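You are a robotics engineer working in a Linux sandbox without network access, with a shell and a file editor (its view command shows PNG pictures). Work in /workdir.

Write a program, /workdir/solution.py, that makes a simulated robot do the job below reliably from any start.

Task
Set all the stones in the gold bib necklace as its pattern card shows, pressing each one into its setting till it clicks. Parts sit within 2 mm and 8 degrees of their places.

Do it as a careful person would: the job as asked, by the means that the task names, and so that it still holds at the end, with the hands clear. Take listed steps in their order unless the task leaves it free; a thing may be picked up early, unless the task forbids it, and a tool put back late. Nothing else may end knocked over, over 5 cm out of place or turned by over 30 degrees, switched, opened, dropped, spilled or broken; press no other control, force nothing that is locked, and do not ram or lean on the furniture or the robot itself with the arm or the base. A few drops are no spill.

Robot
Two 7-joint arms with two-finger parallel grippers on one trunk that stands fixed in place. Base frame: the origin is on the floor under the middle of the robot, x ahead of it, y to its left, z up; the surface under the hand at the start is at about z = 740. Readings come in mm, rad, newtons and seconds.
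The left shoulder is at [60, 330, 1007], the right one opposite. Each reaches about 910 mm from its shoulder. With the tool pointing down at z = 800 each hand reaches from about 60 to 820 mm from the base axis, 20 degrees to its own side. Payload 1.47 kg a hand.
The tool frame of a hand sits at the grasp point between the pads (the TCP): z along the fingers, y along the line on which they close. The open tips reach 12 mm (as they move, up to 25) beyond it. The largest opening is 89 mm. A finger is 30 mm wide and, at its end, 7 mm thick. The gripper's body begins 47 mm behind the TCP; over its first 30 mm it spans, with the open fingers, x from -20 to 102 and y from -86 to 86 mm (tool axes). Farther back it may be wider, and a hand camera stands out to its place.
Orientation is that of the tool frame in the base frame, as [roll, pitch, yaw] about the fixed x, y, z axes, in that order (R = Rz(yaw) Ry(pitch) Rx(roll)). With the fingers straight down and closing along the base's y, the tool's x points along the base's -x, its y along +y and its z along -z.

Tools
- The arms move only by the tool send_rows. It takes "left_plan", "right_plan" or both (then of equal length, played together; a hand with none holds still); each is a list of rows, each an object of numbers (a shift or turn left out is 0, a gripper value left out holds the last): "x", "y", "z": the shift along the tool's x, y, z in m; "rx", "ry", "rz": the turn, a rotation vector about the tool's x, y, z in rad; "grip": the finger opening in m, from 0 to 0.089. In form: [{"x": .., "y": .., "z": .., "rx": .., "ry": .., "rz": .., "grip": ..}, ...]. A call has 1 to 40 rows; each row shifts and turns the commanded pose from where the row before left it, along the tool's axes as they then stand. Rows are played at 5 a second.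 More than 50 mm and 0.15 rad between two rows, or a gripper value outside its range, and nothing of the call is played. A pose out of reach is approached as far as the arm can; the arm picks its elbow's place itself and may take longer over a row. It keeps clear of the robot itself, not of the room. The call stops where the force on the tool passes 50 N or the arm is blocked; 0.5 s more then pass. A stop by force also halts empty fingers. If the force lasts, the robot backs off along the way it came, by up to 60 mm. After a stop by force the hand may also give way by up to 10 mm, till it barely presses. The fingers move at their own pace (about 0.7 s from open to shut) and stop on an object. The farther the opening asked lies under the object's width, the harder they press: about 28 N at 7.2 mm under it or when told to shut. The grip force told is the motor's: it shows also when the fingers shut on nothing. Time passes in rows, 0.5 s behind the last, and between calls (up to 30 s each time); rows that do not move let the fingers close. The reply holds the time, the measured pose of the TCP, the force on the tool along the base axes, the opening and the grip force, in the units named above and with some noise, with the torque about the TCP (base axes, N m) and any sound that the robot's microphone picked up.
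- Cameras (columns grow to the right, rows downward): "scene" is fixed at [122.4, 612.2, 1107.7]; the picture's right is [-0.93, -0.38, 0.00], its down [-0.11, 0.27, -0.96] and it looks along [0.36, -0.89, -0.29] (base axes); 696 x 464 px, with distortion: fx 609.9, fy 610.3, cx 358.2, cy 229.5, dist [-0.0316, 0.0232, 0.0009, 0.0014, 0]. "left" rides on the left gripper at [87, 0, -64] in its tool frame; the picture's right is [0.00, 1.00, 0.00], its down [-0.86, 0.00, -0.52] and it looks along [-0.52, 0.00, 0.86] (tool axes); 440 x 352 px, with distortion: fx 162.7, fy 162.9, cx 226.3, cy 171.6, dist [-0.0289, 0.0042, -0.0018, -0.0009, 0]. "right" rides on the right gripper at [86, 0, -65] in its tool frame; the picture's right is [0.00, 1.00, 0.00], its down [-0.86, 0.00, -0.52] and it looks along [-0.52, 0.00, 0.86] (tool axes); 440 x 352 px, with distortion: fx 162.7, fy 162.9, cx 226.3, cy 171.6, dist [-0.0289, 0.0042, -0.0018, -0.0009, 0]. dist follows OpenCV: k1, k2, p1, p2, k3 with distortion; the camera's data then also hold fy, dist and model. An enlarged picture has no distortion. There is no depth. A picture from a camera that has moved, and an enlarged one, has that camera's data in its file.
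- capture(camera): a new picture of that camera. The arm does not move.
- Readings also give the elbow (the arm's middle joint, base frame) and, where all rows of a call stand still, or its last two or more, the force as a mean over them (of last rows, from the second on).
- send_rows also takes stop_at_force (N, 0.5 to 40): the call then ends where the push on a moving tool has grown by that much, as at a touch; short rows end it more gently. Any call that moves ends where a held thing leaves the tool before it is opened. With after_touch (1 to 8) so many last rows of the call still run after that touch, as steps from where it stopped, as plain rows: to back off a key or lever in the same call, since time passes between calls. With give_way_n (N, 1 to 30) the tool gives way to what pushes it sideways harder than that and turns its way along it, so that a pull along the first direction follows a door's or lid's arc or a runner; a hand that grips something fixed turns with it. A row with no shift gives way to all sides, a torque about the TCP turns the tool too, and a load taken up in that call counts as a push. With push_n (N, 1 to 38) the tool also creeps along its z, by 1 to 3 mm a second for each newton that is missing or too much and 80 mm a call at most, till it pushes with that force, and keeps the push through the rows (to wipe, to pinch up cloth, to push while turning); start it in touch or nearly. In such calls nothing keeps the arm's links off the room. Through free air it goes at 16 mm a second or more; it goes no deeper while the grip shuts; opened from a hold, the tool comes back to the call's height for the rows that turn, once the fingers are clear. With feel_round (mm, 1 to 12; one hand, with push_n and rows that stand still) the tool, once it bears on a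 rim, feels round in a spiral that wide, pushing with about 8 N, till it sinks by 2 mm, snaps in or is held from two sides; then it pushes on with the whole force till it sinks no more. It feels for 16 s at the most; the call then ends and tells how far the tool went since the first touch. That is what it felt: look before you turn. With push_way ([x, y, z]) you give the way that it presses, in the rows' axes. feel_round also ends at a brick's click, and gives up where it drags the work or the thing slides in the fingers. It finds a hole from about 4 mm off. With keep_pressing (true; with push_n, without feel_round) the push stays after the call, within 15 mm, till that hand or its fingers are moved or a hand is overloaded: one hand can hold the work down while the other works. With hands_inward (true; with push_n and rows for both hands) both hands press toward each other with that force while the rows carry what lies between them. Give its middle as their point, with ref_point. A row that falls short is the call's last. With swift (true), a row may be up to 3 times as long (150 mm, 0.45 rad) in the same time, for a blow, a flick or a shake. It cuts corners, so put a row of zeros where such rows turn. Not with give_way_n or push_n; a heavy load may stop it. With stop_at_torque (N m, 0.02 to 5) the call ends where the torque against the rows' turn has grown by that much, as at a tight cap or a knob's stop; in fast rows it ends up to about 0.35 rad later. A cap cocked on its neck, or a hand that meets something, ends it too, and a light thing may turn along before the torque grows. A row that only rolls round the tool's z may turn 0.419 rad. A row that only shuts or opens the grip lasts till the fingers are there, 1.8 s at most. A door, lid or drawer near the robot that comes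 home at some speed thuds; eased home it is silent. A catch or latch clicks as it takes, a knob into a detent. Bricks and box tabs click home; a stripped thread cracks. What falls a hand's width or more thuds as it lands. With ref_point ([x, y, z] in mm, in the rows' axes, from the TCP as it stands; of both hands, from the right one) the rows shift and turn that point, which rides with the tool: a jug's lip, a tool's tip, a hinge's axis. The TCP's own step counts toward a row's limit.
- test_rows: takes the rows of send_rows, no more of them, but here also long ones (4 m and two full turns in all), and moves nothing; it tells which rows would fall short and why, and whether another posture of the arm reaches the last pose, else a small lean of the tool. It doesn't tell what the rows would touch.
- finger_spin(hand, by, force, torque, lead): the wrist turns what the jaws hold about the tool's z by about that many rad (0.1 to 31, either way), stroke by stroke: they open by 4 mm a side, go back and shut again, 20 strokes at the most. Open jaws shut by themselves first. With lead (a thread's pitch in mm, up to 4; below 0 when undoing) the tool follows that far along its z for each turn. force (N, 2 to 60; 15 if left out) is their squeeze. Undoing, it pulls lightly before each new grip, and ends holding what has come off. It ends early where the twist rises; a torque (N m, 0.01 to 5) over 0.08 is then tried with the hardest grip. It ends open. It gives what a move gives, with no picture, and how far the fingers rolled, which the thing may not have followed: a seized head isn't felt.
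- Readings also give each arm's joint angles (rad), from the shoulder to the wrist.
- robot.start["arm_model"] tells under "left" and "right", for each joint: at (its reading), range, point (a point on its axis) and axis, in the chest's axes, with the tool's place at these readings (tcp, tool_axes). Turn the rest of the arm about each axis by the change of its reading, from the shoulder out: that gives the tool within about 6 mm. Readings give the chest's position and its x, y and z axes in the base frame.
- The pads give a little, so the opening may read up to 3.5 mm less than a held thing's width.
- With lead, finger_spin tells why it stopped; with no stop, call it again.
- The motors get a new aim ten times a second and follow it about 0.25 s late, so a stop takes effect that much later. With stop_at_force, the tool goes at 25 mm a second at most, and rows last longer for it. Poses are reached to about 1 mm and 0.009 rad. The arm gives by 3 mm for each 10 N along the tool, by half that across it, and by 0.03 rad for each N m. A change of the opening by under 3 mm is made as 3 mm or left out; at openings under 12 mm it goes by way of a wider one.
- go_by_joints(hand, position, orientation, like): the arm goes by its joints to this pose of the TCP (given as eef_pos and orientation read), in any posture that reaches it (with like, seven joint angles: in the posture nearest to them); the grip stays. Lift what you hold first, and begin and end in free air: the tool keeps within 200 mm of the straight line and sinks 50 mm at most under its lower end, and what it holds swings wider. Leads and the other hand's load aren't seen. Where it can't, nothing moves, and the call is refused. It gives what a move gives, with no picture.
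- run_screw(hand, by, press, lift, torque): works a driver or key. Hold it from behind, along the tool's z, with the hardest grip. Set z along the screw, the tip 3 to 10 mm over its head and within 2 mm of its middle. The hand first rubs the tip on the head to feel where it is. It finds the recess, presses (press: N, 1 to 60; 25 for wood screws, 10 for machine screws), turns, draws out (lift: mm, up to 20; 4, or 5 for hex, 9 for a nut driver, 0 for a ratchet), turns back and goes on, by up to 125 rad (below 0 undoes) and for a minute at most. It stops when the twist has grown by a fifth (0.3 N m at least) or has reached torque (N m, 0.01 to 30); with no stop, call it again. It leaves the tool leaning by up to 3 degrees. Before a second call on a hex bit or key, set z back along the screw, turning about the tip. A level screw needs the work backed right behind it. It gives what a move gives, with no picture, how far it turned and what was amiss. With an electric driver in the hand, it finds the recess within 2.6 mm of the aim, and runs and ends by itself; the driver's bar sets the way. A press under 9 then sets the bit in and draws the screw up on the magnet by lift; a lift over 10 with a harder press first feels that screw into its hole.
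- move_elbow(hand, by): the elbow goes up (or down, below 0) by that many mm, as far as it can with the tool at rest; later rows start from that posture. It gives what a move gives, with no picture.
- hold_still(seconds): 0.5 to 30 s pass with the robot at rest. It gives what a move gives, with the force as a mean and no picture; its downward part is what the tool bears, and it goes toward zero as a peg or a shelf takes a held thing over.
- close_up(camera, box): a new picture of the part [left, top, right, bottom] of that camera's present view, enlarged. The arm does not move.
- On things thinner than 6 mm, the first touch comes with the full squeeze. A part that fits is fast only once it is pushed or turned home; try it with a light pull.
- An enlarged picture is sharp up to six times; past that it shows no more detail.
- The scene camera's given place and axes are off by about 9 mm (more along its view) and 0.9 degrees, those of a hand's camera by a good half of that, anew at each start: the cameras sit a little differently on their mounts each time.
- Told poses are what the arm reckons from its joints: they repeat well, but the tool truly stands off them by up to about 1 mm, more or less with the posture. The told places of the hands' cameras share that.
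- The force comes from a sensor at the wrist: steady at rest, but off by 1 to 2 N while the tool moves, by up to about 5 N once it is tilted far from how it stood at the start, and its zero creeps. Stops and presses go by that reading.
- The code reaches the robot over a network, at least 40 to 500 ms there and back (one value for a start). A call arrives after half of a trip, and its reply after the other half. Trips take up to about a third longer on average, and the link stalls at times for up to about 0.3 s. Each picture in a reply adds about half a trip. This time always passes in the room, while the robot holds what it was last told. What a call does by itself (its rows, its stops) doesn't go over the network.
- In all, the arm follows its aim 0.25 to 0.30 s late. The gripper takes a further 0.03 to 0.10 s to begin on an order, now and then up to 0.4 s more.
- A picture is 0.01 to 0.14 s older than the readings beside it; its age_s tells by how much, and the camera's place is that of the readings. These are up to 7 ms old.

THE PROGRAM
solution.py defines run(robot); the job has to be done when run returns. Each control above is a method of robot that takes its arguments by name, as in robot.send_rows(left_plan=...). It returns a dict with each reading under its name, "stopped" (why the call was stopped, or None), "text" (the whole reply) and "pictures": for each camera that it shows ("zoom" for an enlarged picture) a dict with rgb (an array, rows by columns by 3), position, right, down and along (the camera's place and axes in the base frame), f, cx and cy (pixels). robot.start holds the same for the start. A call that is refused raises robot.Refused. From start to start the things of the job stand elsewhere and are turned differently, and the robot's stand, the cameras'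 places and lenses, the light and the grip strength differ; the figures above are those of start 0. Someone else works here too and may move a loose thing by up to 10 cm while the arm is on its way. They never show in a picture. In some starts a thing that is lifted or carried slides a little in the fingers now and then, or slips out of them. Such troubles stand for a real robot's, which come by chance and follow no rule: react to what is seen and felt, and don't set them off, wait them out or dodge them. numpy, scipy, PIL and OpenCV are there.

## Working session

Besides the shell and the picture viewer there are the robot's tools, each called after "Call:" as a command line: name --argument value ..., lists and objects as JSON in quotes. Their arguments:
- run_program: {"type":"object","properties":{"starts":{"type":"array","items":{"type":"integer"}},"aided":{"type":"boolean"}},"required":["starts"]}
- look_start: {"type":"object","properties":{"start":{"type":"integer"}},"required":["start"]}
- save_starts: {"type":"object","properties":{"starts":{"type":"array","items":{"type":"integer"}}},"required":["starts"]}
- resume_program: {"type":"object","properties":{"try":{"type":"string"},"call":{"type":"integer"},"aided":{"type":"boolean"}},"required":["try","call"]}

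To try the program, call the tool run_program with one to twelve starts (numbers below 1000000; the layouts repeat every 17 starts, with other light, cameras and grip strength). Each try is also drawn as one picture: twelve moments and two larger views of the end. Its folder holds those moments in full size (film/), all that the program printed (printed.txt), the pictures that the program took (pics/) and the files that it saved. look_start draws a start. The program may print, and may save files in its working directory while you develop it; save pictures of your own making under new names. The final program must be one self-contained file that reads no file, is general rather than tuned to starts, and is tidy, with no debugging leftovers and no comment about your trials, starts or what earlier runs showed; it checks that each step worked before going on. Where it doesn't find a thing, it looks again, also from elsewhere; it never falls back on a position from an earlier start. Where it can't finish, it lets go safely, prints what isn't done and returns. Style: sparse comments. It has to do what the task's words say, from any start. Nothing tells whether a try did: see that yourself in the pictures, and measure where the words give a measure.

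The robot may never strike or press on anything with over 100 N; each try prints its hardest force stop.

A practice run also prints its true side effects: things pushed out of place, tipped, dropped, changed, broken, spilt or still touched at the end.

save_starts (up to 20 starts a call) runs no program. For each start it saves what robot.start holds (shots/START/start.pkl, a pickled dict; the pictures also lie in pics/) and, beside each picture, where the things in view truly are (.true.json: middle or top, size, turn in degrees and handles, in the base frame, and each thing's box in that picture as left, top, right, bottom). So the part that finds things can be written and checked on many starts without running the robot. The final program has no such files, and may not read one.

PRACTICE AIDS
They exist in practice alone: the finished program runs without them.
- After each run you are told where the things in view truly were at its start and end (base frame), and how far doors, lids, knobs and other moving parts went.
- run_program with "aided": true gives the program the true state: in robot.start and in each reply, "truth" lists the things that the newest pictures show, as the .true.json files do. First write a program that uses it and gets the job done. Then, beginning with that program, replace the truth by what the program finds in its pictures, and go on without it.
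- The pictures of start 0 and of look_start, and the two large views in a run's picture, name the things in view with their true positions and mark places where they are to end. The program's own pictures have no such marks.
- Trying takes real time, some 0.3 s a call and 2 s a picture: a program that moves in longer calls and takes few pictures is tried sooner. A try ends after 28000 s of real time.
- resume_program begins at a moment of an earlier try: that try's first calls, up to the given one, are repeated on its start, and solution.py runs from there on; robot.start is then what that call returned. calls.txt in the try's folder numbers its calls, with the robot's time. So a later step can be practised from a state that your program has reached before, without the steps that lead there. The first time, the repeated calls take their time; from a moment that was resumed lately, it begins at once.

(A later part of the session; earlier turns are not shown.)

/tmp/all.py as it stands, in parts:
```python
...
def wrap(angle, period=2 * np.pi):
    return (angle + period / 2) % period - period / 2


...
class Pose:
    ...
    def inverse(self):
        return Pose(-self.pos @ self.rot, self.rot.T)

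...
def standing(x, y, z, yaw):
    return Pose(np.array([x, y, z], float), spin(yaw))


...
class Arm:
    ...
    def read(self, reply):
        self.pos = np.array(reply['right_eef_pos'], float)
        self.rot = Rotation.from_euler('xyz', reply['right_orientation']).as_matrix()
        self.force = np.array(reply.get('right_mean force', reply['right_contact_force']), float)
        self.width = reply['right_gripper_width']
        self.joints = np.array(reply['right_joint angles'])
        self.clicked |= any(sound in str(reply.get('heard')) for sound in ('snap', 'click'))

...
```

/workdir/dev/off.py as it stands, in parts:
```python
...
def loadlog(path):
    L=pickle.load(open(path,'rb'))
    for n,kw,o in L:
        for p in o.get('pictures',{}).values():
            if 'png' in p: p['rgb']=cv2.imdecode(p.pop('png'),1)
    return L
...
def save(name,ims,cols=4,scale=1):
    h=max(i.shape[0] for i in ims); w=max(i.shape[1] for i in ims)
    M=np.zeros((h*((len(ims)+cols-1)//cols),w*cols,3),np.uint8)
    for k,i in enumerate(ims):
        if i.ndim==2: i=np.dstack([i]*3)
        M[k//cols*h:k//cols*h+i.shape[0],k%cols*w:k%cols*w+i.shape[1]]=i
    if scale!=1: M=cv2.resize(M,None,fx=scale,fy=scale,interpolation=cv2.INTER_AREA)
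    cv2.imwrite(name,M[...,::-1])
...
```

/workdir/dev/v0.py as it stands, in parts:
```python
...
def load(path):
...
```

```bash
cd /workdir; grep -v "  load\|swivel" runs/011_start50/notes.txt | cut -c1-150 | sed -n '1,/pressed 5/p' | head -90
```

```text
[3 8s] bib 0.9097365 [ 780.8 -230.2  762. ]
[18 27s] calibrated [ 770.08 -225.3   763.  ] -0.002 [-2.36  3.93 12.56 -0.   -0.01 -0.  ] 290 [ 0.96 -0.26  0.19] [ 86.06   0.01 -64.64]
[20 33s] card [1.   0.9  0.81] [[0.4, 1.0, 0.99], [0.44, 1.0, 0.55], [0.38, 0.54, 1.0], [0.37, 0.52, 1.0], [1.0, 0.33, 0.34], [1.0, 0.66, 0.84], [1.0,
[30 36s] survey 9 {1: ([712.0, -43.0, 744.0], np.float64(0.52)), 0: ([536.0, -481.0, 744.0], np.float64(0.52)), 6: ([714.0, 7.0, 744.0], np.float64(0.
[32 66s] inspect 0 0.572 [ 0.76 -2.13  0.  ] -0.376 0.120
[35 71s] floor -0.623
[37 72s] picked [ 89.68 -20.  ] [-0.06 -0.39  0.28] 0.147 [ 9.78  0.11 28.58]
[40 79s] lowered [ 0.52 -0.05  0.2 ] False True
[43 84s] inspect 0 0.590 [-0.45  1.06 -0.  ] -0.383 0.124
[46 88s] picked [29.4  0. ] [ 0.06  0.17 -0.6 ] 0.147 [-0.14  0.07 27.4 ]
[48 90s] track [-0.25 -0.26  0.  ] -0.001 209
[49 90s] in hand 0.523 [ 0.25  0.23 -0.  ] 0.088 0.536 -0.023 0.789
[54 96s] lowered [-0.02  0.43  0.3 ] True True
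[57 98s] inspect 0 0.652 [ 0.52  0.61 -0.  ] -0.092 0.241
[63 107s] HEARD snap
[63 107s] pressed 0 True
[66 111s] inspect 1 0.516 [-1.37 -0.11  0.  ] 1.459 0.079
[69 116s] floor -2.400
[71 119s] picked [-1.98  0.  ] [ 0.34 -0.25  0.7 ] -0.100 [-0.4  -0.22 28.7 ]
[73 122s] track [1.41 1.04 0.  ] -0.001 220
[74 122s] in hand 0.533 [ 0.22  0.23 -0.  ] -0.187 0.546 0.010 0.439
[79 127s] lowered [-0.24 -1.04 -0.5 ] True True
[82 129s] inspect 1 0.584 [ 0.14 -0.96 -0.  ] 0.232 0.391
[90 142s] HEARD snap
[90 142s] pressed 1 True
[93 148s] inspect 2 0.392 [-0.7  0.5  0. ] -0.087 0.177
[96 153s] floor -0.723
[98 156s] picked [-92.6 -20. ] [ 0.42 -0.13  0.28] 0.300 [ 9.19  0.46 28.79]
[101 162s] lowered [ 1.11 -0.73  0.  ] False True
[104 167s] inspect 2 0.453 [-0.04 -2.03 -0.  ] 0.840 0.135
[107 170s] picked [-1.85  0.  ] [ 0.69  0.09 -0.7 ] 0.100 [-0.63  0.13 27.3 ]
[109 172s] track [ 0.2  -0.07  0.  ] 0.003 213
[110 172s] in hand 0.355 [-0.58  0.21  0.  ] -0.336 0.435 0.889 0.871
[115 178s] lowered [-0.62  0.19  1.3 ] True True
[118 180s] inspect 2 0.506 [ 0.04  0.36 -0.  ] -0.578 0.204
[126 192s] HEARD snap
[126 192s] pressed 2 True
[129 198s] inspect 3 0.435 [ 0.97 -1.44  0.  ] -0.733 0.047
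[132 204s] floor -0.823
[134 206s] picked [ 89.44 -20.  ] [ 1.53 -1.35  0.28] 0.300 [10.51 -1.53 28.32]
[137 213s] lowered [ 1.45 -1.26  0.1 ] False True
[140 217s] inspect 3 0.446 [ 0.19 -0.17 -0.  ] 0.208 0.055
[143 221s] picked [-0.57  0.  ] [ 1.66 -0.98 -0.3 ] 0.100 [-1.72 -0.93 27.7 ]
[145 223s] track [0.2  0.26 0.  ] -0.005 214
[146 223s] in hand 0.346 [-0.12  0.18 -0.  ] -0.289 0.435 1.039 0.853
[149 227s] lowered [ 0.2   0.09 -0.1 ] True True
[152 229s] inspect 3 0.486 [ 0.63 -0.07 -0.  ] -0.074 0.278
[159 240s] HEARD snap
[159 240s] pressed 3 True
[162 245s] inspect 4 0.553 [ 0.8 -1.4  0. ] -0.245 0.080
[165 250s] floor -1.225
[167 253s] picked [ 89.82 -10.  ] [ 2.01 -1.05 -0.02] -0.050 [ 9.41 -1.94 27.29]
[170 259s] lowered [ 1.66 -1.32  0.19] False True
[173 263s] inspect 4 0.241 [-17.66  -0.08  -0.  ] -79.786 0.059
[183 266s] survey 9 {6: ([587.0, -482.0, 744.0], np.float64(0.47)), 8: ([662.0, -42.0, 744.0], np.float64(0.4)), 10: ([551.0, -459.0, 744.0], np.float
[184 292s] HEARD thud
[189 298s] inspect 4 0.092 [-3.1   0.07  0.  ] -60.730 0.617
[202 307s] survey 9 {6: ([714.0, 7.0, 744.0], np.float64(0.43)), 8: ([662.0, -42.0, 744.0], np.float64(0.41)), 10: ([551.0, -459.0, 744.0], np.float64
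[208 339s] inspect 4 0.188 [-5.13  2.62  0.  ] -14.770 0.094
[221 347s] survey 9 {6: ([714.0, 7.0, 744.0], np.float64(0.45)), 8: ([662.0, -42.0, 744.0], np.float64(0.41)), 5: ([587.0, -481.0, 744.0], np.float64(
[223 374s] inspect 4 0.140 [5.49 6.87 0.  ] -137.921 0.442
[233 380s] survey 9 {6: ([587.0, -482.0, 744.0], np.float64(0.47)), 10: ([551.0, -459.0, 744.0], np.float64(0.4)), 12: ([637.0, -433.0, 744.0], np.flo
[234 408s] HEARD thud
[240 415s] inspect 4 0.095 [-9.86 -6.3   0.  ] -165.373 0.622
[253 423s] survey 9 {6: ([586.0, -481.0, 744.0], np.float64(0.47)), 12: ([637.0, -432.0, 744.0], np.float64(0.39)), 10: ([550.0, -459.0, 744.0], np.fl
[260 456s] inspect 4 0.096 [-8.91 11.93  0.  ] 165.287 0.623
[275 466s] survey 9 {6: ([586.0, -481.0, 744.0], np.float64(0.46)), 10: ([550.0, -458.0, 744.0], np.float64(0.4)), 12: ([637.0, -432.0, 744.0], np.flo
[277 493s] inspect 4 0.162 [ 7.75 -3.    0.  ] 129.623 0.067
[279 496s] inspect 5 0.111 [-16.06   5.39   0.  ] -2.926 0.350
[289 500s] survey 9 {6: ([586.0, -482.0, 744.0], np.float64(0.48)), 10: ([550.0, -459.0, 744.0], np.float64(0.41)), 12: ([637.0, -432.0, 744.0], np.fl
[291 525s] inspect 5 0.128 [-4.98  6.    0.  ] 3.292 0.368
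[301 529s] survey 9 {6: ([586.0, -482.0, 744.0], np.float64(0.46)), 10: ([551.0, -459.0, 744.0], np.float64(0.4)), 12: ([637.0, -432.0, 744.0], np.flo
[303 555s] inspect 5 0.151 [-5.4   0.26  0.  ] 0.516 0.431
[313 558s] survey 9 {6: ([587.0, -482.0, 744.0], np.float64(0.47)), 10: ([551.0, -459.0, 744.0], np.float64(0.41)), 12: ([637.0, -432.0, 744.0], np.fl
[315 582s] inspect 5 0.171 [ 5.83 -1.76  0.  ] 0.748 0.219
[325 585s] survey 9 {6: ([586.0, -482.0, 744.0], np.float64(0.46)), 12: ([637.0, -432.0, 744.0], np.float64(0.39)), 10: ([550.0, -459.0, 744.0], np.fl
[327 610s] inspect 5 0.143 [ 2.33 -6.25  0.  ] 0.404 0.308
[337 613s] survey 9 {6: ([586.0, -482.0, 744.0], np.float64(0.47)), 12: ([637.0, -432.0, 744.0], np.float64(0.39)), 10: ([550.0, -459.0, 744.0], np.fl
[339 638s] inspect 5 0.168 [-14.19  -2.75   0.  ] -7.902 0.410
[352 646s] survey 9 {6: ([586.0, -482.0, 744.0], np.float64(0.46)), 10: ([550.0, -459.0, 744.0], np.float64(0.4)), 12: ([637.0, -432.0, 744.0], np.flo
[354 670s] inspect 5 0.147 [-15.96   6.5    0.  ] -10.519 0.213
[364 673s] survey 9 {6: ([586.0, -481.0, 744.0], np.float64(0.48)), 10: ([551.0, -459.0, 744.0], np.float64(0.41)), 12: ([637.0, -432.0, 744.0], np.fl
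[366 698s] inspect 5 0.213 [5.45 6.97 0.  ] 19.775 0.201
[369 706s] inspect 6 0.526 [ 0.88 -2.02  0.  ] 0.275 0.216
[372 711s] floor -0.523
[374 712s] picked [ 89.69 -20.  ] [-0.04 -0.19  0.58] 0.100 [ 9.55  0.14 28.98]
[377 720s] lowered [-0.16 -0.08 -0.1 ] False True
[380 724s] inspect 6 0.514 [-1.17  0.8  -0.  ] -0.301 0.178
[383 728s] picked [-0.34  0.  ] [ 0.12 -0.25 -0.2 ] 0.100 [-0.17 -0.15 27.8 ]
[385 731s] track [ 0.59 -0.25  0.  ] 0.000 146
```

```bash
cd /workdir; cat > /tmp/s.py <<'EOF'
exec(open('/workdir/dev/off.py').read())
import collections
mis=collections.defaultdict(list); sc=collections.defaultdict(list)
for run in sorted(glob.glob('/workdir/runs/011_*')):
    N=pickle.load(open(run+'/notes.pkl','rb')); seen={}; first=None
    for n in N:
        a=n['a']
        if a[0]=='calibrated': bib=standing(*a[1],a[2])
        if a[0]=='survey':
            if first is None: first=min(s for p,s in a[2].values()),len(a[2])
            for i,(p,s) in a[2].items():
                if s<0.36:
                    k=(i,)+tuple((bib.inverse()(p)[:2]/15).round()*15); seen[k]=max(seen.get(k,0),s)
        if a[0]=='inspect' and a[2]>0.35: mis[a[1]].append(a[5]); sc[a[1]].append(a[2])
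        if a[0]=='pressed' and not a[2]: print('no click',run,n['call'])
    print(run[-2:],first,' '.join(f'{k[0]}({k[1]:.0f},{k[2]:.0f}):{s:.2f}' for k,s in seen.items() if s>0.235))
for i in sorted(mis): print(i,len(mis[i]),np.percentile(mis[i],[50,90,100]),np.percentile(sc[i],[0,10,50]))
L=loadlog('/workdir/runs/011_start37/log.pkl')
T=[L[c][2]['pictures']['zoom']['rgb'] for c in range(26,35)]
save('/tmp/a.png',[T[k] for k in (7,8,6,3,4,2,1,5,0)],3)
E=[]
for run in ('011_start50','011_start41'):
    L=pickle.load(open(f'/workdir/runs/{run}/log.pkl','rb'))
    r=np.array([o['right_orientation'] for n,kw,o in L[20:500] if 'right_orientation' in o and abs(o['right_orientation'][1])<0.05])
    print(np.percentile(wrap(r[:,0]-np.pi),[0,10,50,90,100]),np.percentile(r[:,1],[0,10,50,90,100]))
EOF
python3 /tmp/s.py
```

```text
32 (np.float64(0.27), 13) 11(-180,180):0.27 12(-240,-105):0.27
34 (np.float64(0.31), 13) 11(-210,165):0.31 4(240,-60):0.28 4(120,-150):0.24 4(-180,360):0.25 4(-90,-75):0.24
37 (np.float64(0.28), 13) 11(-60,-165):0.32 12(-195,165):0.29 4(165,60):0.27 11(-195,165):0.28 12(-60,-195):0.35
41 (np.float64(0.27), 13) 11(-195,180):0.28 4(195,-30):0.29
45 (np.float64(0.27), 13) 11(-195,165):0.28 4(180,120):0.30 4(210,135):0.28 4(-180,360):0.24 8(-150,165):0.30 5(60,375):0.32 7(-120,315):0.25 4(75,690):0.25 4(210,120):0.25 4(-120,390):0.25 4(45,-120):0.27
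46 (np.float64(0.29), 13) 11(-150,180):0.29 4(165,-15):0.26 4(45,150):0.35 4(195,-15):0.29 6(-165,300):0.29 4(-30,0):0.25 11(-30,75):0.26 7(-75,30):0.25 9(30,120):0.30 7(-30,-75):0.28 7(-30,75):0.26 7(-90,-60):0.34 4(195,-30):0.29 7(30,45):0.24 9(45,165):0.34 7(30,120):0.32 11(-15,120):0.27 9(45,180):0.35 8(30,120):0.33 7(15,-30):0.24 11(60,-165):0.24 7(-30,-30):0.27 9(-15,0):0.28 9(-120,-30):0.26 11(-120,-30):0.26 6(60,-120):0.27 4(180,-30):0.26 6(60,-105):0.27
47 (np.float64(0.27), 12) 11(-180,150):0.29 12(-105,-210):0.35 4(-180,360):0.27 4(180,15):0.27 4(225,15):0.28 4(255,15):0.30 4(30,45):0.33 4(240,30):0.24 5(60,-120):0.25 5(60,120):0.28 4(240,0):0.29 5(-30,75):0.25 6(-30,-75):0.24 4(255,0):0.28 7(-90,-75):0.34 5(-150,390):0.25 7(-15,0):0.32 7(-30,-45):0.30 10(0,60):0.24 7(-15,-45):0.27 10(-105,-75):0.35 5(-105,45):0.35 9(-105,-30):0.33 7(-45,-75):0.31 6(-15,45):0.31 6(-150,390):0.25 4(30,30):0.24 9(-105,45):0.31 5(-15,45):0.26 4(-15,-60):0.30 9(-120,-30):0.33 7(-75,-30):0.32 12(-90,75):0.28 10(-90,-75):0.34 10(-90,-0):0.27 5(-60,120):0.25 9(-105,30):0.26 6(-60,135):0.25 6(-60,120):0.32 10(-90,-15):0.32 5(-45,135):0.25 7(-90,150):0.27 5(-60,240):0.33 10(-105,-15):0.32 6(-0,-0):0.31 7(-90,135):0.24 9(-105,105):0.27 6(-0,15):0.29 12(0,-30):0.25 7(-60,-45):0.27
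50 (np.float64(0.27), 13) 11(-165,180):0.28 4(210,-0):0.28 4(30,-60):0.29 4(-180,360):0.26 9(15,165):0.26 7(-30,-75):0.26 11(-255,45):0.24 7(-90,-75):0.34 9(0,165):0.29 5(-45,150):0.33 11(-150,135):0.35 7(-105,135):0.26 5(-90,60):0.27 5(-135,-165):0.26 4(-105,135):0.26 5(-0,90):0.24 9(15,180):0.28 7(-105,150):0.31 5(60,105):0.24 5(-75,75):0.25 5(-45,165):0.28 7(-90,150):0.33 5(-30,75):0.27 9(0,180):0.27 5(-30,165):0.32 9(-120,30):0.30 4(210,-15):0.29 4(-135,-30):0.24 4(-45,105):0.25 7(-90,165):0.29 5(-120,30):0.35
0 24 [0.125 0.241 0.317] [0.564 0.576 0.61 ]
1 16 [0.199 0.312 0.391] [0.503 0.529 0.565]
2 24 [0.113 0.176 0.204] [0.392 0.418 0.454]
3 25 [0.116 0.27  0.278] [0.4   0.43  0.457]
4 26 [0.054 0.105 0.262] [0.395 0.492 0.544]
5 28 [0.352 0.403 0.52 ] [0.478 0.497 0.523]
6 63 [0.02  0.269 0.421] [0.401 0.516 0.602]
7 36 [0.219 0.235 0.362] [0.367 0.422 0.505]
8 33 [0.16  0.192 0.259] [0.427 0.435 0.467]
9 25 [0.078 0.12  0.127] [0.354 0.369 0.464]
10 25 [0.069 0.224 0.277] [0.433 0.437 0.486]
11 16 [0.133 0.245 0.288] [0.426 0.445 0.476]
12 25 [0.087 0.198 0.29 ] [0.389 0.439 0.478]
[-0.006 -0.002  0.001  0.004  0.011] [-0.021 -0.011  0.     0.002  0.005]
[-0.006 -0.004 -0.001  0.004  0.006] [-0.021 -0.005  0.     0.003  0.005]
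```

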